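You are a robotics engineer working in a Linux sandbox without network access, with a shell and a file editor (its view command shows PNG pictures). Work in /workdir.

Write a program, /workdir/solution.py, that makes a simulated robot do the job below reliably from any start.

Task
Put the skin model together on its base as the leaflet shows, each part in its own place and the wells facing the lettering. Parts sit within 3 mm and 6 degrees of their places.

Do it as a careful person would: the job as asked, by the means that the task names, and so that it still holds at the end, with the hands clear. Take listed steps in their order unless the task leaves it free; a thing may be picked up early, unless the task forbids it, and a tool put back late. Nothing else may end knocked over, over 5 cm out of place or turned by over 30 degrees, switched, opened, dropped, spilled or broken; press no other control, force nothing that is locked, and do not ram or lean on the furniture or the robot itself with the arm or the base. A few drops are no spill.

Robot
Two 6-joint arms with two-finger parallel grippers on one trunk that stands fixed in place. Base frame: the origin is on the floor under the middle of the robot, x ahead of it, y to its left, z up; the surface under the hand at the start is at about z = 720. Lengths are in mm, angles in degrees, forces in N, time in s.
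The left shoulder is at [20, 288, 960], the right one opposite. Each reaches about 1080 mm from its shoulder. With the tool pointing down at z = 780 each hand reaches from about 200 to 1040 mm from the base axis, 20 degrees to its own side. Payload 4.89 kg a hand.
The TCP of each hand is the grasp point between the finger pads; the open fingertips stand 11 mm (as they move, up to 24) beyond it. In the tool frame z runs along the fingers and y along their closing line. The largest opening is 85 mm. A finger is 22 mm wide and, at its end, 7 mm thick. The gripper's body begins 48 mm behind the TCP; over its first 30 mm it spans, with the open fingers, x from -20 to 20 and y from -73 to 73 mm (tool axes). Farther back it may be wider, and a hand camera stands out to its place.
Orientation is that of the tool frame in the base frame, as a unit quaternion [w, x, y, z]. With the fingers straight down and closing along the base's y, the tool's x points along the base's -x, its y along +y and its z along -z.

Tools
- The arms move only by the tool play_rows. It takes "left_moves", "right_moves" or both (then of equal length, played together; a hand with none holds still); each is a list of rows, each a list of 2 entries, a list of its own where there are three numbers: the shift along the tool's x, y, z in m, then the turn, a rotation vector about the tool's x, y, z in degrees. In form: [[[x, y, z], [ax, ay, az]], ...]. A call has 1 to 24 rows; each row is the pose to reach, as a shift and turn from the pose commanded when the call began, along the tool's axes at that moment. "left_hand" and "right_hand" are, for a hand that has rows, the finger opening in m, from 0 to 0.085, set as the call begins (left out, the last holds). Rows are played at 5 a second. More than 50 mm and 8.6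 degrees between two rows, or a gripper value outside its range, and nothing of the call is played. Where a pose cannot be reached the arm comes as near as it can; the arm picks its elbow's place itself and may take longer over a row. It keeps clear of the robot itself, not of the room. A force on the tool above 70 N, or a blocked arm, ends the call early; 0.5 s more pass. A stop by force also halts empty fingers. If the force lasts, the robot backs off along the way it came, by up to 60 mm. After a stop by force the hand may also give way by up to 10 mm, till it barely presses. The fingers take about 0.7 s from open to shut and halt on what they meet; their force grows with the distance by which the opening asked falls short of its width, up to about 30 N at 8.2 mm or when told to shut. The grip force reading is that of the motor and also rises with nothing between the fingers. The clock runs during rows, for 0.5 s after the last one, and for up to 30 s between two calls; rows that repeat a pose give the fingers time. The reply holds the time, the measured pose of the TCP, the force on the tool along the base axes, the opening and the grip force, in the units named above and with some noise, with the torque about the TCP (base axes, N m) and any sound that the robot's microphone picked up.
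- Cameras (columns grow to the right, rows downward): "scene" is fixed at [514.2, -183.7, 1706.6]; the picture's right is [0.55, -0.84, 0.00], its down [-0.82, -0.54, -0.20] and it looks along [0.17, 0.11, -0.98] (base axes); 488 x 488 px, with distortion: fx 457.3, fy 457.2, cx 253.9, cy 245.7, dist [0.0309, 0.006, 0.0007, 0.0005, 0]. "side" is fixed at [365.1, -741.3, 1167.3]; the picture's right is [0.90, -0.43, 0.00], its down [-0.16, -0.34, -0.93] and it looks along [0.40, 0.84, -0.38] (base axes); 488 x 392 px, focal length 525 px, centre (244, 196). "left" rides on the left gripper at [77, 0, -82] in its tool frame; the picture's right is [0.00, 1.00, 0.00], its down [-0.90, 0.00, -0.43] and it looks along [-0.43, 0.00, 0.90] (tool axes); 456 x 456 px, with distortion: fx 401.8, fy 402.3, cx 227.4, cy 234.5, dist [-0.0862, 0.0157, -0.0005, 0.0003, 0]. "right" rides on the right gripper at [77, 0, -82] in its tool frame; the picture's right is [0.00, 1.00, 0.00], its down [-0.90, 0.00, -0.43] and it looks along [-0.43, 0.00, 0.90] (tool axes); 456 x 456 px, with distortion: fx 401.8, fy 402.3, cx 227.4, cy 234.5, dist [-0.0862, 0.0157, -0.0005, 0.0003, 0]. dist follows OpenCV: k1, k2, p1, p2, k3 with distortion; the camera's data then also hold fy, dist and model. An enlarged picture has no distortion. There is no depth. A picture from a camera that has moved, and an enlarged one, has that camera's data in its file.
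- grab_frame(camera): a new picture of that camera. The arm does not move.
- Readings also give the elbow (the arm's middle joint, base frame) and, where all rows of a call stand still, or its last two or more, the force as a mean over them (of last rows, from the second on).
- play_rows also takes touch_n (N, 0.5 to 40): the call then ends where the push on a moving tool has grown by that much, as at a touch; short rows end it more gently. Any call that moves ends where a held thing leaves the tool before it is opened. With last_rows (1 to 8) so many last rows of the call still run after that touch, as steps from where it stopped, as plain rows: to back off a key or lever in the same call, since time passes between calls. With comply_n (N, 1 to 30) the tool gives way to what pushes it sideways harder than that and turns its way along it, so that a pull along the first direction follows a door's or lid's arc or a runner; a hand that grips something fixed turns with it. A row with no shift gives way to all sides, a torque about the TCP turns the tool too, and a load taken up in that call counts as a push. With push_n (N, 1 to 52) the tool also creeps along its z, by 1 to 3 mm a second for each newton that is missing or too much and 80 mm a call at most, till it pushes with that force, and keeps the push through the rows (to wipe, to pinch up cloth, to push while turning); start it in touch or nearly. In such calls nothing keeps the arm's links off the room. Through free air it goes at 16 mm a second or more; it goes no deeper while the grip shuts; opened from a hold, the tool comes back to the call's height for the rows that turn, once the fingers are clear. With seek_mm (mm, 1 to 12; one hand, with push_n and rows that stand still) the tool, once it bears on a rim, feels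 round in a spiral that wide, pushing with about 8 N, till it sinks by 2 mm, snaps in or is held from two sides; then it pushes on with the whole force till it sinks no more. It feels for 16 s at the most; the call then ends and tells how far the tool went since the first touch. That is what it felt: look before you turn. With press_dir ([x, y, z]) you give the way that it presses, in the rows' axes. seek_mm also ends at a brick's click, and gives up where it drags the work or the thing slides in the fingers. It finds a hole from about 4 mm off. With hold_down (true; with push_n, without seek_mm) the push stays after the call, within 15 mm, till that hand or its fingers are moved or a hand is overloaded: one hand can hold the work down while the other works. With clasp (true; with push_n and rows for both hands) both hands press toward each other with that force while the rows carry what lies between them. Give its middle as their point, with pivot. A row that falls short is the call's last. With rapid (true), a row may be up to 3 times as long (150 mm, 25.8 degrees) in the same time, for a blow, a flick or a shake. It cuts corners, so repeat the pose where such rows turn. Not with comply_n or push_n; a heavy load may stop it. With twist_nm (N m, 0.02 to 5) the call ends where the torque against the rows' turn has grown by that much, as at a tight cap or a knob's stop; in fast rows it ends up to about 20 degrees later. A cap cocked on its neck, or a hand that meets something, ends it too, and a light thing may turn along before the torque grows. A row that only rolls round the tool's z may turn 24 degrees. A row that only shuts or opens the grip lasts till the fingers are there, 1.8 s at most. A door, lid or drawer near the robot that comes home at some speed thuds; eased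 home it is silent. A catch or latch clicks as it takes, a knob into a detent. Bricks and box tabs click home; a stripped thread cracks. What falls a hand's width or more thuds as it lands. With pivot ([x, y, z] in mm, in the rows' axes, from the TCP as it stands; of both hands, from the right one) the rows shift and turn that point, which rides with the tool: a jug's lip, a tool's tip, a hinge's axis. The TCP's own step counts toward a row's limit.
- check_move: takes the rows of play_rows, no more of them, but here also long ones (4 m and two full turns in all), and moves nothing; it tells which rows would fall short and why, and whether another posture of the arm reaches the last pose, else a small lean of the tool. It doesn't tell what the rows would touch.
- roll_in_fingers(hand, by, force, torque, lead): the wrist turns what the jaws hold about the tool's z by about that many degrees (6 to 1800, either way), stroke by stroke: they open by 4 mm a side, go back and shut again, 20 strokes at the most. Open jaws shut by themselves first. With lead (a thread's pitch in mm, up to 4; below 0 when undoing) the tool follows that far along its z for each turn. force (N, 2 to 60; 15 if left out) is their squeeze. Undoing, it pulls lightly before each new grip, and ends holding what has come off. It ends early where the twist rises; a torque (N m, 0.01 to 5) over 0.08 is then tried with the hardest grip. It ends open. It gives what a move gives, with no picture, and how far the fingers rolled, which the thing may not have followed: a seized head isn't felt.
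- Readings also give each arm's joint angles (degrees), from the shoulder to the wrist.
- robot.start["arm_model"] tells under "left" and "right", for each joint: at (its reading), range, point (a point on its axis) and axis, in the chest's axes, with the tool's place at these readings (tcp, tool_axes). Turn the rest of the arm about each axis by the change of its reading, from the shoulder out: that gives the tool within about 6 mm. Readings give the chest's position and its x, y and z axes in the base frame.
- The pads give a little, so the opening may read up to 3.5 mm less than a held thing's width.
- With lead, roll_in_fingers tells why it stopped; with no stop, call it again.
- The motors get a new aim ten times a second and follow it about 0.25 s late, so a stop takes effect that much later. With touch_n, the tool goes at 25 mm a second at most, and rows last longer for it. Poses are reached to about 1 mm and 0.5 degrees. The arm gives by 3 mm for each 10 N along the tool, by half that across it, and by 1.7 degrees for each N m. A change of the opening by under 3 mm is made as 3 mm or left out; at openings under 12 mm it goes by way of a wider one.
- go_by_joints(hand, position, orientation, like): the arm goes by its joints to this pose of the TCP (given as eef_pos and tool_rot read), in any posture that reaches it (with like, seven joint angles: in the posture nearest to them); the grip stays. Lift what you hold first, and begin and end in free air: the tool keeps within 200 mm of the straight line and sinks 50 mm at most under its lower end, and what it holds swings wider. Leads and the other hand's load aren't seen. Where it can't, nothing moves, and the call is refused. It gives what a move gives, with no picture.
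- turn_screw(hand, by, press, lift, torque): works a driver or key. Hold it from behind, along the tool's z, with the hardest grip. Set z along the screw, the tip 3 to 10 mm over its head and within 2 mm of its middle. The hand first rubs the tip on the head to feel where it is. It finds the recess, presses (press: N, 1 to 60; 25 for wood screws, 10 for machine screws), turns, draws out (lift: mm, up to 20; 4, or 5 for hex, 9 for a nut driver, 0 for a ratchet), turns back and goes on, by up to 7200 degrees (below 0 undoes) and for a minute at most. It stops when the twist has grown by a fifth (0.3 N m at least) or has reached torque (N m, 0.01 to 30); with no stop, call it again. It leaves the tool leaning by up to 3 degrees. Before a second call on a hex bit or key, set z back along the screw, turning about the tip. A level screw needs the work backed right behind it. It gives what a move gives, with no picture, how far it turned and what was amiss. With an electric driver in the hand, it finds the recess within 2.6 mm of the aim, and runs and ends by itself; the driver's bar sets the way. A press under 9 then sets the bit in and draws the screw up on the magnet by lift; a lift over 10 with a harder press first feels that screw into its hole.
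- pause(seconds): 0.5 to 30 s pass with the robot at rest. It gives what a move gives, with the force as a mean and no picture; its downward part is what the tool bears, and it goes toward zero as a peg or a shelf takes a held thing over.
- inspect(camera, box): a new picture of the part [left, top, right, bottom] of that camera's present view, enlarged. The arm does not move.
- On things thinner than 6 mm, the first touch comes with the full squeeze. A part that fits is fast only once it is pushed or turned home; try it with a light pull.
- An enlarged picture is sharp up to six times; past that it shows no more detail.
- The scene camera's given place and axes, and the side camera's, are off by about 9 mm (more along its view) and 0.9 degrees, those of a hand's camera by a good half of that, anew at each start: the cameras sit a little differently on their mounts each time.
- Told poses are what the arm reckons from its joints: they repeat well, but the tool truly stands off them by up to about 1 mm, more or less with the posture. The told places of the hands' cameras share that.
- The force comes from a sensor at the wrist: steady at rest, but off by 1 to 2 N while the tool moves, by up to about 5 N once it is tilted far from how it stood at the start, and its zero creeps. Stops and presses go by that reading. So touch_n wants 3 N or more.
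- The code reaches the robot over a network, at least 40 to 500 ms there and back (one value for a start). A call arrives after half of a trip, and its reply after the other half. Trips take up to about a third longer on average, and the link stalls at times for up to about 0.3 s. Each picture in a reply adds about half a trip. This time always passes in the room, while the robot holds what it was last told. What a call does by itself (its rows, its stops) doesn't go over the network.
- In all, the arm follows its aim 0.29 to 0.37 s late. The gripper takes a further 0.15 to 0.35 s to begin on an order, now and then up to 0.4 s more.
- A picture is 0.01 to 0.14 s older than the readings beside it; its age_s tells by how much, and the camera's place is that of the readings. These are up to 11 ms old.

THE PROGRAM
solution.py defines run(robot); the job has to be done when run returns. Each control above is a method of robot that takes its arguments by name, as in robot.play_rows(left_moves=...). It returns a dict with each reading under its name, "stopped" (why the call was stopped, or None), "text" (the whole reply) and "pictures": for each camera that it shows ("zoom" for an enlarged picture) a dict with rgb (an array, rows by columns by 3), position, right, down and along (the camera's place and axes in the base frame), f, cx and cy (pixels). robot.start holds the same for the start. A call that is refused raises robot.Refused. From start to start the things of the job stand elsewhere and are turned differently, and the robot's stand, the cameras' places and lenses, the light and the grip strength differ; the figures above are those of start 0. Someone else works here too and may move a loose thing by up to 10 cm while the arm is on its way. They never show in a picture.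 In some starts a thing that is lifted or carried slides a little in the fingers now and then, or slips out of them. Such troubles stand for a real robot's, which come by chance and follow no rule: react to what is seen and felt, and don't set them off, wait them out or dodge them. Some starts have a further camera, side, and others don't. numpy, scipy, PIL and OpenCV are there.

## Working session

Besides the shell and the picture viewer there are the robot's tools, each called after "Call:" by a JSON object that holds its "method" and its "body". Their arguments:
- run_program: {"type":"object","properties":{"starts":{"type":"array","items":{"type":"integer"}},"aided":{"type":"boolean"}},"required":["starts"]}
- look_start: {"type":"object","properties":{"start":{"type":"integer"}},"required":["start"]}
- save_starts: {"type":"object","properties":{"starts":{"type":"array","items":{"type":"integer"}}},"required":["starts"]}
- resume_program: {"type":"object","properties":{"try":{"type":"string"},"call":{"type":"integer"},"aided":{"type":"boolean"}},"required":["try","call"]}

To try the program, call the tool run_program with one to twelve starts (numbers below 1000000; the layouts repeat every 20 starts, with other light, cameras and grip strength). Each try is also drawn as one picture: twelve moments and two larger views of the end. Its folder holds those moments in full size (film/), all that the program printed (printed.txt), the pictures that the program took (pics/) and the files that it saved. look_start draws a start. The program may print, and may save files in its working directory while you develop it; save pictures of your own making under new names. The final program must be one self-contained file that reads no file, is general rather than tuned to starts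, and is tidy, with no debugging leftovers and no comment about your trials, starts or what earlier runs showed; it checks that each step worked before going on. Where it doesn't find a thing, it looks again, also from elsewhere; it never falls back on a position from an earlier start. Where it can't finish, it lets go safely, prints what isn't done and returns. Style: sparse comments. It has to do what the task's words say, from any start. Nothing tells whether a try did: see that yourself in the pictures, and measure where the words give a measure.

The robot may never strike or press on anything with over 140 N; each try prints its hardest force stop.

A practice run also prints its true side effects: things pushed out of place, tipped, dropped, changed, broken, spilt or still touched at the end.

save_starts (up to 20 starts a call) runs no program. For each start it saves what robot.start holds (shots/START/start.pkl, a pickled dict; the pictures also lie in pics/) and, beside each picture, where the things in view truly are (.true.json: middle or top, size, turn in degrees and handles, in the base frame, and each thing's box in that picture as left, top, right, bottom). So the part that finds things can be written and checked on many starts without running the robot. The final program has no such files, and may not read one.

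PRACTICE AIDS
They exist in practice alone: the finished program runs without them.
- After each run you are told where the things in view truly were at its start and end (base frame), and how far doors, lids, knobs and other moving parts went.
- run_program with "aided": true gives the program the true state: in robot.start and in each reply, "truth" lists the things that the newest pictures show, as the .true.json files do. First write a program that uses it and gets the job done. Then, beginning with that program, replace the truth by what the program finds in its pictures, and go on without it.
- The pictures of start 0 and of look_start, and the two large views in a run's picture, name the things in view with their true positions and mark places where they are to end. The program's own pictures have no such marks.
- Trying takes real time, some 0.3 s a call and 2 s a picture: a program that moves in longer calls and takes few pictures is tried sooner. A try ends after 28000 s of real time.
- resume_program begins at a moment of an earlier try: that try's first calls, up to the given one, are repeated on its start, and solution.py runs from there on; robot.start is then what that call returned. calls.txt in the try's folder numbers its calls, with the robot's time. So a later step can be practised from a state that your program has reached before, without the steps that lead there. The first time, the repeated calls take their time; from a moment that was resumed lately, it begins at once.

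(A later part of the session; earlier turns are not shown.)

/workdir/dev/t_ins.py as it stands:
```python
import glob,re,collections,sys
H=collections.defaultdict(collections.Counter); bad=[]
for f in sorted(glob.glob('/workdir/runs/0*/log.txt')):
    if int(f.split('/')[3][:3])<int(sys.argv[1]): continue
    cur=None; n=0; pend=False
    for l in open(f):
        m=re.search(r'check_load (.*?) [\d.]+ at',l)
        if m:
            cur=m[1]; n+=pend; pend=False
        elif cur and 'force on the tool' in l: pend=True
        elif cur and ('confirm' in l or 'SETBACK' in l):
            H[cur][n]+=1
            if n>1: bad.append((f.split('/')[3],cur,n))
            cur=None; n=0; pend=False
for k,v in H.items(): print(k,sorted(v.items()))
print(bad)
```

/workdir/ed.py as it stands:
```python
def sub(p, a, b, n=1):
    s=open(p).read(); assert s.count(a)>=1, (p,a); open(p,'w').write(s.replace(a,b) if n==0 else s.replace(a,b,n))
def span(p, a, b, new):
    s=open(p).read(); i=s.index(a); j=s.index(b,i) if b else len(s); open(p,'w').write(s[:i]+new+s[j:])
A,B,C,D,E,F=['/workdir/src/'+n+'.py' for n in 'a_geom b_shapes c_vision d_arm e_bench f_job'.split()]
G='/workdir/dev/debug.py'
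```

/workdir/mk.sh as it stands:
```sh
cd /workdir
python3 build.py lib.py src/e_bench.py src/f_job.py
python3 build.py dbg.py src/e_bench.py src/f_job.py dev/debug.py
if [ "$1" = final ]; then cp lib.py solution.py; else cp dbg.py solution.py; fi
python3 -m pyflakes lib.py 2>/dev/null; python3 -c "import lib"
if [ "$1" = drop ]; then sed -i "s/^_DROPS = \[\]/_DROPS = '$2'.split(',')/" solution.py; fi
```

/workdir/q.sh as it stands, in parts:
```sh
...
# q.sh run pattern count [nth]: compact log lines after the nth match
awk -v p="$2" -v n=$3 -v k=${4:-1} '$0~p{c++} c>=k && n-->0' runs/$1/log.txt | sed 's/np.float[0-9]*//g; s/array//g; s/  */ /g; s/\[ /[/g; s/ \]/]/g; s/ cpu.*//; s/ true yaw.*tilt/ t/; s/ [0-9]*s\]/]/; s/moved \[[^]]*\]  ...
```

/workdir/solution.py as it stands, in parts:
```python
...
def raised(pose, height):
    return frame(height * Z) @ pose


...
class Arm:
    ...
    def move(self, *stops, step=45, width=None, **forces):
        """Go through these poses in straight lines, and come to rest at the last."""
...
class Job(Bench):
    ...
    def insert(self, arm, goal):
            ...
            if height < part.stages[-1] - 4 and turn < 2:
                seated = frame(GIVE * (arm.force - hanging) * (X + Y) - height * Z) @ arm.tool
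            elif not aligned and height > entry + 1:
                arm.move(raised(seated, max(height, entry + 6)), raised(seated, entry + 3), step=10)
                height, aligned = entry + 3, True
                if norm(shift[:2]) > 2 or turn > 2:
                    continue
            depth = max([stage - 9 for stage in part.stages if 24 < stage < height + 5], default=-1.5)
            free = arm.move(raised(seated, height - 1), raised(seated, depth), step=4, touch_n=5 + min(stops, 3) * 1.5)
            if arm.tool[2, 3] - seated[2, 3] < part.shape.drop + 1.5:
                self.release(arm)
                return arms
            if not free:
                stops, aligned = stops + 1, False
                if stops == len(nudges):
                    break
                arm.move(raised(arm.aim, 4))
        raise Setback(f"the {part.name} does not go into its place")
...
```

```bash
cd /workdir && cp -r src src_v4 && PYTHONPATH=. python3 - <<'E'
from ed import *
sub(F,'''            free = arm.move(raised(seated, height - 1), raised(seated, depth), step=4, touch_n=5 + min(stops, 3) * 1.5)
''','''            feel = {"step": 4, "touch_n": 5 + min(stops, 3) * 1.5}
            if stops and part.shape.kind == "layer" and -4 < height - part.stages[-1] < 8:
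                # The tips of the posts centre a layer if the hand yields to them.
                feel = {"step": 2, "touch_n": 15, "comply_n": 2}
            free = arm.move(raised(seated, height - 1), raised(seated, depth), **feel)
''')
E
sh mk.sh && wc -l solution.py
```

```text
1849 solution.py
```

Call:
{"method": "run_program", "body": {"starts": [5974,107,124,117,115,77,98,129]}}

```text
start 5974: the program ran to its end; ended at 733 s after 331 calls; force stops 0; side effects: none; picture: runs/035_start5974/film.png
truly, at the start (base frame, mm): fat layer middle [817.0, 288.0, 741.0], turned 1.0 degrees; dermis layer middle [870.0, 10.0, 746.0], turned -90.0 degrees; epidermis layer middle [851.0, 197.0, 734.0], turned -178.0 degrees; model artery middle [750.0, 340.0, 742.0], turned -90.0 degrees; model vein middle [750.0, -60.0, 742.0], turned -90.0 degrees; hair follicle middle [660.0, 365.0, 762.0], turned -90.0 degrees; sweat gland middle [683.0, 14.0, 751.0], turned 63.0 degrees; nerve ending middle [671.0, 444.0, 740.0], turned 142.0 degrees; hair follicle middle [660.0, -85.0, 762.0], turned -90.0 degrees; yellow toner plug middle [642.0, -184.0, 726.0], turned 90.0 degrees; purple toner plug middle [642.0, -227.0, 726.0], turned 90.0 degrees; yellow toner plug middle [702.0, -206.0, 726.0], turned 90.0 degrees; purple toner plug middle [702.0, -248.0, 726.0], turned 90.0 degrees; red toner plug middle [642.0, -269.0, 726.0], turned 90.0 degrees; red toner plug middle [702.0, -290.0, 726.0], turned 90.0 degrees; orange toner plug middle [642.0, -312.0, 726.0], turned 90.0 degrees
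truly, at the end (base frame, mm): fat layer middle [704.0, 140.0, 763.0], turned -90.0 degrees; dermis layer middle [705.0, 140.0, 794.0], turned -90.0 degrees; epidermis layer middle [705.0, 139.0, 818.0], turned -90.0 degrees; model artery middle [705.0, 156.0, 776.0], turned -90.0 degrees; model vein middle [705.0, 124.0, 776.0], turned -91.0 degrees; hair follicle middle [683.0, 182.0, 822.0], turned -165.0 degrees; sweat gland middle [683.0, 154.0, 811.0], turned 49.0 degrees; nerve ending middle [683.0, 125.0, 808.0], turned 100.0 degrees; hair follicle middle [682.0, 98.0, 822.0], turned -15.0 degrees; green toner plug middle [642.0, -397.0, 726.0], turned 90.0 degrees; blue toner plug middle [642.0, -354.0, 726.0], turned 90.0 degrees; orange toner plug middle [642.0, -312.0, 726.0], turned 90.0 degrees; purple face towel middle [700.0, 576.0, 743.0], its own corners [[628.0, 654.0, 728.0], [622.0, 497.0, 739.0], [764.0, 505.0, 753.0], [716.0, 632.0, 763.0]], 29% lying open; green toner plug middle [702.0, -418.0, 726.0], turned 90.0 degrees; white towel dish middle [700.0, 575.0, 740.0], turned -90.0 degrees; red toner plug middle [642.0, -269.0, 726.0], turned 90.0 degrees
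The skin model is put together.

start 107: the program ran to its end; ended at 872 s after 394 calls; force stops 0; side effects: none; picture: runs/035_start107/film.png
truly, at the start (base frame, mm): fat layer middle [870.0, 170.0, 741.0], turned -90.0 degrees; dermis layer middle [900.0, -152.0, 746.0], turned -93.0 degrees; epidermis layer middle [801.0, 40.0, 734.0], turned -90.0 degrees; model artery middle [750.0, 240.0, 742.0], turned -90.0 degrees; model vein middle [750.0, -160.0, 742.0], turned -90.0 degrees; hair follicle middle [660.0, 265.0, 762.0], turned -90.0 degrees; sweat gland middle [696.0, -196.0, 751.0], turned -8.0 degrees; nerve ending middle [619.0, 176.0, 748.0], turned 124.0 degrees; hair follicle middle [660.0, -185.0, 762.0], turned -90.0 degrees; yellow toner plug middle [642.0, -284.0, 726.0], turned 90.0 degrees; purple toner plug middle [642.0, -327.0, 726.0], turned 90.0 degrees; yellow toner plug middle [702.0, -306.0, 726.0], turned 90.0 degrees; red toner plug middle [642.0, -369.0, 726.0], turned 90.0 degrees; purple toner plug middle [702.0, -348.0, 726.0], turned 90.0 degrees; red toner plug middle [702.0, -390.0, 726.0], turned 90.0 degrees; orange toner plug middle [642.0, -412.0, 726.0], turned 90.0 degrees
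truly, at the end (base frame, mm): fat layer middle [705.0, 40.0, 763.0], turned -90.0 degrees; dermis layer middle [706.0, 40.0, 794.0], turned -90.0 degrees; epidermis layer middle [705.0, 40.0, 818.0], turned -90.0 degrees; model artery middle [705.0, 56.0, 776.0], turned -90.0 degrees; model vein middle [706.0, 24.0, 776.0], turned -90.0 degrees; hair follicle middle [683.0, 82.0, 822.0], turned -150.0 degrees; sweat gland middle [683.0, 54.0, 811.0], turned 72.0 degrees; nerve ending middle [683.0, 26.0, 808.0], turned 45.0 degrees; hair follicle middle [683.0, -2.0, 822.0], turned -15.0 degrees; green toner plug middle [642.0, -497.0, 726.0], turned 90.0 degrees; blue toner plug middle [642.0, -454.0, 726.0], turned 90.0 degrees; orange toner plug middle [642.0, -412.0, 726.0], turned 90.0 degrees; red toner plug middle [642.0, -369.0, 726.0], turned 90.0 degrees; purple toner plug middle [642.0, -327.0, 726.0], turned 90.0 degrees; purple face towel middle [700.0, 476.0, 743.0], its own corners [[628.0, 554.0, 728.0], [622.0, 397.0, 739.0], [764.0, 405.0, 753.0], [716.0, 532.0, 763.0]], 29% lying open; white towel dish middle [700.0, 475.0, 740.0], turned -90.0 degrees
The skin model is put together.

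start 124: the program ran to its end; ended at 591 s after 318 calls; force stops 0; side effects: none; picture: runs/035_start124/film.png
truly, at the start (base frame, mm): fat layer middle [870.0, 170.0, 741.0], turned -90.0 degrees; dermis layer middle [870.0, -90.0, 746.0], turned -90.0 degrees; epidermis layer middle [801.0, 40.0, 734.0], turned -90.0 degrees; model artery middle [750.0, 240.0, 742.0], turned -90.0 degrees; model vein middle [750.0, -160.0, 742.0], turned -90.0 degrees; hair follicle middle [660.0, 265.0, 762.0], turned -90.0 degrees; sweat gland middle [692.0, -243.0, 743.0], turned 42.0 degrees; nerve ending middle [583.0, 248.0, 740.0], turned 86.0 degrees; hair follicle middle [660.0, -185.0, 762.0], turned -90.0 degrees; yellow toner plug middle [642.0, -284.0, 726.0], turned 90.0 degrees; purple toner plug middle [642.0, -327.0, 726.0], turned 90.0 degrees; yellow toner plug middle [702.0, -306.0, 726.0], turned 90.0 degrees; red toner plug middle [642.0, -369.0, 726.0], turned 90.0 degrees; purple toner plug middle [702.0, -348.0, 726.0], turned 90.0 degrees; orange toner plug middle [642.0, -412.0, 726.0], turned 90.0 degrees; red toner plug middle [702.0, -390.0, 726.0], turned 90.0 degrees
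truly, at the end (base frame, mm): fat layer middle [705.0, 39.0, 763.0], turned -90.0 degrees; dermis layer middle [705.0, 40.0, 794.0], turned -90.0 degrees; epidermis layer middle [705.0, 40.0, 818.0], turned -90.0 degrees; model artery middle [705.0, 56.0, 776.0], turned -90.0 degrees; model vein middle [705.0, 24.0, 776.0], turned -90.0 degrees; hair follicle middle [683.0, 82.0, 822.0], turned -150.0 degrees; sweat gland middle [683.0, 55.0, 811.0], turned 102.0 degrees; nerve ending middle [683.0, 27.0, 808.0], turned 25.0 degrees; hair follicle middle [683.0, -1.0, 822.0], turned -15.0 degrees; green toner plug middle [642.0, -497.0, 726.0], turned 90.0 degrees; blue toner plug middle [642.0, -454.0, 726.0], turned 90.0 degrees; orange toner plug middle [642.0, -412.0, 726.0], turned 90.0 degrees; red toner plug middle [642.0, -369.0, 726.0], turned 90.0 degrees; purple toner plug middle [642.0, -327.0, 726.0], turned 90.0 degrees; purple face towel middle [700.0, 476.0, 743.0], its own corners [[628.0, 554.0, 728.0], [622.0, 397.0, 739.0], [764.0, 405.0, 753.0], [716.0, 532.0, 763.0]], 29% lying open; white towel dish middle [700.0, 475.0, 740.0], turned -90.0 degrees
The skin model is put together.

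start 117: the program ran to its end; ended at 621 s after 330 calls; force stops 0; side effects: none; picture: runs/035_start117/film.png
truly, at the start (base frame, mm): fat layer middle [894.0, -8.0, 741.0], turned 94.0 degrees; dermis layer middle [870.0, -190.0, 746.0], turned -90.0 degrees; epidermis layer middle [801.0, -60.0, 734.0], turned -90.0 degrees; model artery middle [750.0, 140.0, 742.0], turned -90.0 degrees; model vein middle [750.0, -260.0, 742.0], turned -90.0 degrees; hair follicle middle [660.0, 165.0, 762.0], turned -90.0 degrees; sweat gland middle [690.0, -349.0, 743.0], turned -12.0 degrees; nerve ending middle [691.0, 169.0, 748.0], turned -174.0 degrees; hair follicle middle [660.0, -285.0, 762.0], turned -90.0 degrees; skin model base middle [705.0, -60.0, 776.0], turned -90.0 degrees; parts board middle [765.0, -60.0, 731.0], turned -90.0 degrees; yellow toner plug middle [642.0, -384.0, 726.0], turned 90.0 degrees; purple toner plug middle [642.0, -427.0, 726.0], turned 90.0 degrees; red toner plug middle [642.0, -469.0, 726.0], turned 90.0 degrees; orange toner plug middle [642.0, -512.0, 726.0], turned 90.0 degrees; yellow toner plug middle [702.0, -406.0, 726.0], turned 90.0 degrees
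truly, at the end (base frame, mm): fat layer middle [705.0, -60.0, 763.0], turned -90.0 degrees; dermis layer middle [705.0, -59.0, 794.0], turned -90.0 degrees; epidermis layer middle [705.0, -60.0, 818.0], turned -90.0 degrees; model artery middle [706.0, -44.0, 776.0], turned -89.0 degrees; model vein middle [705.0, -75.0, 776.0], turned -90.0 degrees; hair follicle middle [682.0, -101.0, 822.0], turned -150.0 degrees; sweat gland middle [683.0, -45.0, 811.0], turned 78.0 degrees; nerve ending middle [682.0, -73.0, 808.0], turned 96.0 degrees; hair follicle middle [683.0, -17.0, 822.0], turned -30.0 degrees; red toner plug middle [642.0, -469.0, 726.0], turned 90.0 degrees; orange toner plug middle [642.0, -512.0, 726.0], turned 90.0 degrees; purple toner plug middle [642.0, -427.0, 726.0], turned 90.0 degrees; blue toner plug middle [642.0, -554.0, 726.0], turned 90.0 degrees; yellow toner plug middle [642.0, -384.0, 726.0], turned 90.0 degrees; green toner plug middle [642.0, -597.0, 726.0], turned 90.0 degrees; red toner plug middle [702.0, -490.0, 726.0], turned 90.0 degrees
The skin model is put together.

start 115: the program ran to its end; ended at 634 s after 327 calls; force stops 0; side effects: none; picture: runs/035_start115/film.png
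truly, at the start (base frame, mm): fat layer middle [848.0, 234.0, 741.0], turned -79.0 degrees; dermis layer middle [884.0, -130.0, 746.0], turned -95.0 degrees; epidermis layer middle [801.0, 40.0, 734.0], turned -90.0 degrees; model artery middle [750.0, 240.0, 742.0], turned -90.0 degrees; model vein middle [750.0, -160.0, 742.0], turned -90.0 degrees; hair follicle middle [660.0, 265.0, 762.0], turned -90.0 degrees; sweat gland middle [668.0, -91.0, 751.0], turned -11.0 degrees; nerve ending middle [669.0, 185.0, 748.0], turned -117.0 degrees; hair follicle middle [660.0, -185.0, 762.0], turned -90.0 degrees; purple toner plug middle [642.0, -327.0, 726.0], turned 90.0 degrees; yellow toner plug middle [642.0, -284.0, 726.0], turned 90.0 degrees; red toner plug middle [642.0, -369.0, 726.0], turned 90.0 degrees; orange toner plug middle [642.0, -412.0, 726.0], turned 90.0 degrees; yellow toner plug middle [702.0, -306.0, 726.0], turned 90.0 degrees; purple toner plug middle [702.0, -348.0, 726.0], turned 90.0 degrees; red toner plug middle [702.0, -390.0, 726.0], turned 90.0 degrees
truly, at the end (base frame, mm): fat layer middle [706.0, 40.0, 763.0], turned -90.0 degrees; dermis layer middle [706.0, 40.0, 794.0], turned -90.0 degrees; epidermis layer middle [705.0, 40.0, 818.0], turned -90.0 degrees; model artery middle [706.0, 56.0, 776.0], turned -90.0 degrees; model vein middle [706.0, 24.0, 776.0], turned -90.0 degrees; hair follicle middle [683.0, 82.0, 822.0], turned -149.0 degrees; sweat gland middle [683.0, 54.0, 811.0], turned 49.0 degrees; nerve ending middle [683.0, 26.0, 808.0], turned -177.0 degrees; hair follicle middle [683.0, -2.0, 822.0], turned -15.0 degrees; green toner plug middle [642.0, -497.0, 726.0], turned 90.0 degrees; blue toner plug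 middle [642.0, -454.0, 726.0], turned 90.0 degrees; orange toner plug middle [642.0, -412.0, 726.0], turned 90.0 degrees; red toner plug middle [642.0, -369.0, 726.0], turned 90.0 degrees; purple toner plug middle [642.0, -327.0, 726.0], turned 90.0 degrees; purple face towel middle [700.0, 476.0, 743.0], its own corners [[628.0, 554.0, 728.0], [622.0, 397.0, 739.0], [764.0, 405.0, 753.0], [716.0, 532.0, 763.0]], 29% lying open; white towel dish middle [700.0, 475.0, 740.0], turned -90.0 degrees
The skin model is put together.

start 77: the program ran to its end; ended at 787 s after 417 calls; force stops 0; side effects: none; picture: runs/035_start77/film.png
truly, at the start (base frame, mm): fat layer middle [894.0, -8.0, 741.0], turned 94.0 degrees; dermis layer middle [870.0, -190.0, 746.0], turned -90.0 degrees; epidermis layer middle [801.0, -60.0, 734.0], turned -90.0 degrees; model artery middle [750.0, 140.0, 742.0], turned -90.0 degrees; model vein middle [750.0, -260.0, 742.0], turned -90.0 degrees; hair follicle middle [660.0, 165.0, 762.0], turned -90.0 degrees; sweat gland middle [690.0, -349.0, 743.0], turned -12.0 degrees; nerve ending middle [691.0, 169.0, 748.0], turned -174.0 degrees; hair follicle middle [660.0, -285.0, 762.0], turned -90.0 degrees; yellow toner plug middle [642.0, -384.0, 726.0], turned 90.0 degrees; purple toner plug middle [642.0, -427.0, 726.0], turned 90.0 degrees; skin model base middle [705.0, -60.0, 776.0], turned -90.0 degrees; red toner plug middle [642.0, -469.0, 726.0], turned 90.0 degrees; yellow toner plug middle [702.0, -406.0, 726.0], turned 90.0 degrees; purple toner plug middle [702.0, -448.0, 726.0], turned 90.0 degrees; orange toner plug middle [642.0, -512.0, 726.0], turned 90.0 degrees
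truly, at the end (base frame, mm): fat layer middle [705.0, -60.0, 763.0], turned -90.0 degrees; dermis layer middle [706.0, -60.0, 794.0], turned -90.0 degrees; epidermis layer middle [706.0, -60.0, 818.0], turned -90.0 degrees; model artery middle [705.0, -44.0, 776.0], turned -90.0 degrees; model vein middle [706.0, -76.0, 776.0], turned -90.0 degrees; hair follicle middle [683.0, -18.0, 822.0], turned -164.0 degrees; sweat gland middle [683.0, -46.0, 811.0], turned 64.0 degrees; nerve ending middle [684.0, -74.0, 808.0], turned 97.0 degrees; hair follicle middle [683.0, -102.0, 822.0], turned 17.0 degrees; red toner plug middle [642.0, -469.0, 726.0], turned 90.0 degrees; orange toner plug middle [642.0, -512.0, 726.0], turned 90.0 degrees; purple toner plug middle [642.0, -427.0, 726.0], turned 90.0 degrees; blue toner plug middle [642.0, -554.0, 726.0], turned 90.0 degrees; yellow toner plug middle [642.0, -384.0, 726.0], turned 90.0 degrees; green toner plug middle [642.0, -597.0, 726.0], turned 90.0 degrees; red toner plug middle [702.0, -490.0, 726.0], turned 90.0 degrees
The skin model is put together.

start 98: the program ran to its end; ended at 606 s after 318 calls; force stops 0; side effects: none; picture: runs/035_start98/film.png
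truly, at the start (base frame, mm): fat layer middle [893.0, 206.0, 741.0], turned -90.0 degrees; dermis layer middle [870.0, -90.0, 746.0], turned -90.0 degrees; epidermis layer middle [801.0, 40.0, 734.0], turned -90.0 degrees; model artery middle [750.0, 240.0, 742.0], turned -90.0 degrees; model vein middle [750.0, -160.0, 742.0], turned -90.0 degrees; hair follicle middle [660.0, 265.0, 762.0], turned -90.0 degrees; sweat gland middle [660.0, -238.0, 743.0], turned -114.0 degrees; nerve ending middle [699.0, 332.0, 740.0], turned 29.0 degrees; hair follicle middle [660.0, -185.0, 762.0], turned -90.0 degrees; purple face towel middle [700.0, 476.0, 743.0], its own corners [[628.0, 554.0, 728.0], [622.0, 397.0, 739.0], [764.0, 405.0, 753.0], [716.0, 532.0, 763.0]], 29% lying open; yellow toner plug middle [642.0, -284.0, 726.0], turned 90.0 degrees; white towel dish middle [700.0, 475.0, 740.0], turned -90.0 degrees; purple toner plug middle [642.0, -327.0, 726.0], turned 90.0 degrees; red toner plug middle [642.0, -369.0, 726.0], turned 90.0 degrees; yellow toner plug middle [702.0, -306.0, 726.0], turned 90.0 degrees; skin model base middle [705.0, 40.0, 776.0], turned -90.0 degrees
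truly, at the end (base frame, mm): fat layer middle [705.0, 40.0, 763.0], turned -90.0 degrees; dermis layer middle [705.0, 40.0, 794.0], turned -90.0 degrees; epidermis layer middle [705.0, 40.0, 818.0], turned -90.0 degrees; model artery middle [705.0, 56.0, 776.0], turned -90.0 degrees; model vein middle [705.0, 24.0, 776.0], turned -90.0 degrees; hair follicle middle [683.0, 82.0, 822.0], turned -150.0 degrees; sweat gland middle [683.0, 54.0, 811.0], turned -71.0 degrees; nerve ending middle [682.0, 26.0, 808.0], turned -16.0 degrees; hair follicle middle [683.0, -2.0, 822.0], turned -15.0 degrees; green toner plug middle [642.0, -497.0, 726.0], turned 90.0 degrees; blue toner plug middle [642.0, -454.0, 726.0], turned 90.0 degrees; orange toner plug middle [642.0, -412.0, 726.0], turned 90.0 degrees; red toner plug middle [642.0, -369.0, 726.0], turned 90.0 degrees; purple toner plug middle [642.0, -327.0, 726.0], turned 90.0 degrees; purple face towel middle [700.0, 476.0, 743.0], its own corners [[628.0, 554.0, 728.0], [622.0, 397.0, 739.0], [764.0, 405.0, 753.0], [716.0, 532.0, 763.0]], 29% lying open; white towel dish middle [700.0, 475.0, 740.0], turned -90.0 degrees
The skin model is put together.

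start 129: the program ran to its end; ended at 709 s after 371 calls; force stops 0; side effects: none; picture: runs/035_start129/film.png
truly, at the start (base frame, mm): fat layer middle [870.0, 220.0, 741.0], turned -90.0 degrees; dermis layer middle [882.0, 21.0, 746.0], turned -81.0 degrees; epidermis layer middle [801.0, 90.0, 734.0], turned -90.0 degrees; model artery middle [750.0, 290.0, 742.0], turned -90.0 degrees; model vein middle [750.0, -110.0, 742.0], turned -90.0 degrees; hair follicle middle [660.0, 315.0, 762.0], turned -90.0 degrees; sweat gland middle [677.0, -199.0, 727.0], turned 0.0 degrees; nerve ending middle [631.0, 348.0, 740.0], turned -169.0 degrees; hair follicle middle [660.0, -135.0, 762.0], turned -90.0 degrees; skin model base middle [705.0, 90.0, 776.0], turned -90.0 degrees; parts board middle [765.0, 90.0, 731.0], turned -90.0 degrees; purple toner plug middle [642.0, -277.0, 726.0], turned 90.0 degrees; yellow toner plug middle [642.0, -234.0, 726.0], turned 90.0 degrees; red toner plug middle [642.0, -319.0, 726.0], turned 90.0 degrees; yellow toner plug middle [702.0, -256.0, 726.0], turned 90.0 degrees; purple toner plug middle [702.0, -298.0, 726.0], turned 90.0 degrees
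truly, at the end (base frame, mm): fat layer middle [705.0, 90.0, 763.0], turned -90.0 degrees; dermis layer middle [705.0, 90.0, 794.0], turned -90.0 degrees; epidermis layer middle [705.0, 90.0, 818.0], turned -90.0 degrees; model artery middle [706.0, 106.0, 776.0], turned -90.0 degrees; model vein middle [705.0, 74.0, 776.0], turned -90.0 degrees; hair follicle middle [683.0, 48.0, 822.0], turned -150.0 degrees; sweat gland middle [683.0, 103.0, 811.0], turned 19.0 degrees; nerve ending middle [683.0, 75.0, 808.0], turned 116.0 degrees; hair follicle middle [683.0, 132.0, 822.0], turned -15.0 degrees; green toner plug middle [642.0, -447.0, 726.0], turned 90.0 degrees; blue toner plug middle [642.0, -404.0, 726.0], turned 90.0 degrees; orange toner plug middle [642.0, -362.0, 726.0], turned 90.0 degrees; red toner plug middle [642.0, -319.0, 726.0], turned 90.0 degrees; purple face towel middle [700.0, 526.0, 743.0], its own corners [[628.0, 604.0, 728.0], [622.0, 447.0, 739.0], [764.0, 455.0, 753.0], [716.0, 582.0, 763.0]], 29% lying open; white towel dish middle [700.0, 525.0, 740.0], turned -90.0 degrees; green toner plug middle [702.0, -468.0, 726.0], turned 90.0 degrees
The skin model is put together.
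```

```bash
cd /workdir && cp solution.py dev/dbg_035.py && cp dev/final_031.py solution.py && python3 dev/t_ins.py 35; grep -h SETBACK runs/035_*/log.txt | sed 's/^\[[^]]*\]//' | sort | uniq -c; for r in runs/035_*; do echo $r; grep -A3 "force on the tool" $r/log.txt | grep -v " model " | sed 's/np.float[0-9]*//g; s/array//g; s/  */ /g; s/moved \[[^]]*\] //; s/ y-axis.*//; s/stopped in row.*/TOUCH/' | cut -c1-120 | head -16; done
```

```text
fat layer [(0, 6), (1, 2)]
artery [(0, 8)]
vein [(0, 8)]
dermis [(0, 4), (1, 4)]
sweat gland [(0, 8)]
nerve ending [(0, 8)]
left hair [(0, 8)]
right hair [(0, 8)]
epidermis [(0, 4), (1, 4)]
[]
      1  SETBACK the dermis slipped out of the fingers
      2  SETBACK the fat layer is no longer where it was
      1  SETBACK the fat layer slipped out of the fingers
      1  SETBACK the right hair slipped out of the fingers
      1  SETBACK the vein slipped out of the fingers
runs/035_start107
[98 242s] play left [705.7, 25.3, 778.5] F [-0.7, -0.8, -1.1] w 56.0 TOUCH
[104 248s] confirm fat layer 0.87 at [705.6 40.3 763.2] z-axis [-1.5 0. ]
[105 254s] advance fat layer done=True (([0., 0., 0.]), (9.926291458119964e-18)) cpu 16.7
--
[125 296s] play left [704.9, 55.8, 801.3] F [0.1, -0.4, 1.7] w 11.5 TOUCH
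[131 304s] confirm artery 0.89 at [704.8 56.3 776.5] z-axis [-0.2 0.3]
[132 309s] advance artery done=True (([0., 0., 0.]), (9.92629145812067e-18)) cpu 2.3
--
[154 358s] play right [705.1, 24.4, 800.9] F [-0.3, -0.5, 0.2] w 11.5 TOUCH
[160 365s] confirm vein 0.88 at [705.8 24.1 776.7] z-axis [-0.3 -0. ]
[161 370s] advance vein done=True (([0., 0., 0.]), (9.92629145812067e-18)) cpu 2.4
--
[303 670s] play left [683.7, 82.4, 849.8] F [0.1, -0.7, 1.3] w 4.3 TOUCH
[309 677s] confirm left hair 0.95 at [683.1 82. 823.4] z-axis [ 0.1 -0. ]
[310 683s] advance left hair done=True (([0., 0., 0.]), (9.926291458119964e-18)) cpu 2.0
--
runs/035_start115
[62 138s] play left [705.3, 39.3, 776.4] F [0.5, 0.6, -1.8] w 55.9 TOUCH
[68 144s] confirm fat layer 0.95 at [706.1 39.5 763.6] z-axis [-0.2 -0. ]
[69 148s] advance fat layer done=True (([0., 0., 0.]), (3.372860804633232e-19)) cpu 3.0
--
[89 186s] play left [705.9, 55.2, 800.9] F [0.4, 0.2, 1.2] w 11.6 TOUCH
[95 193s] confirm artery 0.87 at [705.9 55.4 775.9] z-axis [-0.2 0. ]
[96 198s] advance artery done=True (([0., 0., 0.]), (3.3728608046402946e-19)) cpu 2.3
--
[118 243s] play right [706.2, 24.2, 800.7] F [0.6, 0.6, 1.0] w 11.6 TOUCH
[124 250s] confirm vein 0.89 at [705.8 24. 776. ] z-axis [-0.1 -0.1]
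[125 254s] advance vein done=True (([0., 0., 0.]), (3.3728608046402946e-19)) cpu 2.5
--
[144 288s] play right [705.9, 39.4, 857.1] F [0.0, 0.3, -1.9] w 55.9 TOUCH
[147 289s] check_load dermis 0.96 at [706.4 39.4 843.5] z-axis [-0.2 0.4]
[149 294s] play right [705.1, 38.9, 850.6] F [0.1, 0.4, -1.6] w 55.9 
--
runs/035_start117
[94 197s] play left [705.2, -43.5, 800.8] F [0.2, -0.2, 0.2] w 11.6 TOUCH
[100 203s] confirm artery 0.88 at [704.7 -43.7 776.8] z-axis [ 0. -0.2]
[101 208s] advance artery done=True (([0., 0., 0.]), (4.120166930622995e-24)) cpu 2.4
--
[124 253s] play right [705.2, -76.9, 799.4] F [-0.2, -0.3, 0.8] w 11.6 TOUCH
[130 259s] confirm vein 0.91 at [704.7 -75.7 776.6] z-axis [ 0. -0.1]
[131 263s] advance vein done=True (([0., 0., 0.]), (4.120166930622995e-24)) cpu 2.1
--
[150 295s] play right [704.5, -60.4, 858.1] F [0.1, -0.5, -1.5] w 56.0 TOUCH
[153 296s] check_load dermis 0.95 at [705. -59.7 843.7] z-axis [-0.4 0. ]
[154 299s] play right [704.7, -60.6, 852.1] F [0.2, 0.0, -1.6] w 56.0 
runs/035_start124
[89 179s] play left [705.5, 55.6, 800.6] F [0.0, 0.2, 1.4] w 11.8 TOUCH
[95 185s] confirm artery 0.86 at [705.4 56.8 775.8] z-axis [ 0. -0.2]
[96 189s] advance artery done=True (([0., 0., 0.]), (3.1060104311167152e-18)) cpu 2.2
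--
[119 233s] play right [705.3, 23.6, 799.7] F [0.2, -0.3, 0.3] w 11.8 TOUCH
[125 239s] confirm vein 0.89 at [704.7 24.2 775.8] z-axis [-0.1 -0.1]
[126 243s] advance vein done=True (([0., 0., 0.]), (3.1060104311167152e-18)) cpu 2.4
--
[148 279s] play right [704.9, 40.0, 811.4] F [0.0, -0.6, -1.0] w 55.9 TOUCH
[154 285s] confirm dermis 0.97 at [705.5 40.3 794.3] z-axis [-0.3 -0. ]
[155 289s] advance dermis done=True (([0., 0., 0.]), (3.1060104311167152e-18)) cpu 3.1
--
[175 325s] play right [683.2, 55.4, 838.1] F [-0.1, 0.2, 0.6] w 4.6 TOUCH
[181 331s] confirm sweat gland 0.93 at [683.4 54.8 811.2] z-axis [ 0. -0.1]
[182 335s] advance sweat gland done=True (([0., 0., 0.]), (3.1060104311167152e-18)) cpu 2.1
--
runs/035_start129
[76 171s] play left [705.8, 90.4, 825.8] F [0.3, 0.5, -1.5] w 56.0 TOUCH
[79 172s] check_load fat layer 0.93 at [705.6 90.1 816.2] z-axis [0.2 0.2]
[80 177s] play left [705.9, 90.3, 777.8] F [1.1, -0.2, 1.5] w 56.0 
--
[107 224s] play left [705.9, 105.1, 801.1] F [0.2, 0.4, 1.9] w 11.5 TOUCH
[113 230s] confirm artery 0.87 at [705.6 105.9 776.5] z-axis [ 0.1 -0.2]
[114 234s] advance artery done=True (([0., 0., 0.]), (0.0)) cpu 2.1
--
[136 276s] play right [705.3, 73.5, 800.4] F [0.5, 0.1, 1.1] w 11.5 TOUCH
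[142 282s] confirm vein 0.91 at [705.1 73.5 776.6] z-axis [-0.2 -0.1]
[143 287s] advance vein done=True (([0., 0., 0.]), (0.0)) cpu 2.2
--
[163 325s] play left [705.7, 95.2, 861.5] F [-0.1, 0.9, -0.6] w 56.0 TOUCH
[166 326s] check_load dermis 0.97 at [705.6 89.3 844.4] z-axis [-0.5 0.1]
[168 331s] play left [705.5, 95.4, 855.3] F [-0.4, 1.1, -0.6] w 56.0 
--
runs/035_start5974
[58 152s] play left [706.3, 140.5, 847.7] F [0.1, 0.6, -1.3] w 56.1 TOUCH
[61 154s] check_load fat layer 0.88 at [705.5 140. 839.5] z-axis [0.1 0. ]
[61 154s] check_load fat layer 0.88 at [705.5 140. 839.5] z-axis [0.1 0. ]
--
[100 233s] play left [705.5, 156.8, 800.0] F [-0.2, -0.6, 1.1] w 11.5 TOUCH
[106 241s] confirm artery 0.90 at [706.1 155.1 776.4] z-axis [-0.1 0.5]
[107 247s] advance artery done=True (([0., 0., 0.]), (1.0768837905768809e-17)) cpu 2.1
--
[129 298s] play right [705.0, 123.6, 800.3] F [-0.9, -0.8, 1.2] w 11.5 TOUCH
[135 306s] confirm vein 0.88 at [705.5 123.1 776.7] z-axis [-0.6 -0.2]
[136 311s] advance vein done=True (([0., 0., 0.]), (1.0768837905768809e-17)) cpu 2.2
--
[156 358s] play left [705.9, 154.3, 860.0] F [-0.2, -0.5, -1.2] w 56.1 TOUCH
[159 360s] check_load dermis 0.95 at [706.2 138.7 844.6] z-axis [-0.2 -0.2]
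[161 366s] play left [705.8, 154.7, 853.5] F [0.3, -0.5, -1.4] w 56.1 
--
runs/035_start77
[62 142s] play left [705.5, -65.4, 778.5] F [1.0, -0.2, 0.2] w 56.0 TOUCH
[68 147s] confirm fat layer 0.95 at [705.5 -59.5 761.6] z-axis [-0.2 -0.1]
[69 151s] advance fat layer done=True (([0., 0., 0.]), (2.1795105995786163e-18)) cpu 3.3
--
[90 190s] play left [705.1, -44.1, 799.9] F [0.2, 0.2, 1.2] w 11.5 TOUCH
[96 197s] confirm artery 0.86 at [705.9 -43.7 775.6] z-axis [-0.1 0.2]
[97 201s] advance artery done=True (([0., 0., 0.]), (2.179510599577204e-18)) cpu 2.1
--
[154 305s] play right [730.7, -76.7, 801.1] F [0.0, 0.2, 1.6] w 12.2 TOUCH
[160 311s] confirm vein 0.93 at [706.8 -76.8 775.7] z-axis [-0.1 -0.3]
[161 315s] advance vein done=True (([0., 0., 0.]), (2.179510599577204e-18)) cpu 2.6
--
[210 400s] play right [683.9, -45.5, 837.8] F [0.7, 0.5, 1.6] w 4.5 TOUCH
[216 407s] confirm sweat gland 0.95 at [683.6 -45.9 810.9] z-axis [0.6 0. ]
[217 411s] advance sweat gland done=True (([0., 0., 0.]), (2.1795105995786163e-18)) cpu 2.1
--
runs/035_start98
[62 135s] play left [704.8, 40.0, 777.2] F [0.3, 0.0, -0.3] w 56.0 TOUCH
[68 142s] confirm fat layer 0.95 at [705. 39.9 763.7] z-axis [-0. 0.]
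[69 146s] advance fat layer done=True (([0., 0., 0.]), (1.2424041724466862e-17)) cpu 3.1
--
[90 186s] play left [704.9, 55.9, 800.7] F [1.5, -0.3, 0.5] w 11.6 TOUCH
[96 192s] confirm artery 0.88 at [705. 55.8 776.3] z-axis [-0. 0.2]
[97 196s] advance artery done=True (([0., 0., 0.]), (1.2424041724466862e-17)) cpu 2.2
--
[119 239s] play right [705.6, 23.8, 800.5] F [-0.4, 0.2, 0.8] w 11.6 TOUCH
[125 245s] confirm vein 0.89 at [705.1 24.5 776.1] z-axis [-0.2 0.2]
[126 250s] advance vein done=True (([0., 0., 0.]), (1.2424041724466862e-17)) cpu 2.3
--
[148 286s] play right [705.4, 39.8, 812.2] F [-0.3, 0.2, -2.2] w 56.0 TOUCH
[154 292s] confirm dermis 0.97 at [705.4 40.3 794.4] z-axis [-0.4 -0.1]
[155 296s] advance dermis done=True (([0., 0., 0.]), (1.2424041724466862e-17)) cpu 3.0
--
```

```bash
cd /workdir && sh mk.sh final && cp solution.py dev/final_036.py && md5sum solution.py && diff dev/final_031.py solution.py; grep -n "open(\|pickle\|truth\|imwrite\|print(" solution.py; awk 'length>120' solution.py | wc -l
```

```text
19f0d5da39332de030f761d93af31f7d  solution.py
1553c1553,1557
<             free = arm.move(raised(seated, height - 1), raised(seated, depth), step=4, touch_n=5 + min(stops, 3) * 1.5)
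---
>             feel = {"step": 4, "touch_n": 5 + min(stops, 3) * 1.5}
>             if stops and part.shape.kind == "layer" and -4 < height - part.stages[-1] < 8:
>                 # The tips of the posts centre a layer if the hand yields to them.
>                 feel = {"step": 2, "touch_n": 15, "comply_n": 2}
>             free = arm.move(raised(seated, height - 1), raised(seated, depth), **feel)
1676:                print(f"Setback: {setback}.")
1698:            print("The hands could not be taken clear.")
1700:        print(f"Not in place: {names}." if names else "The skin model is put together.")
0
```

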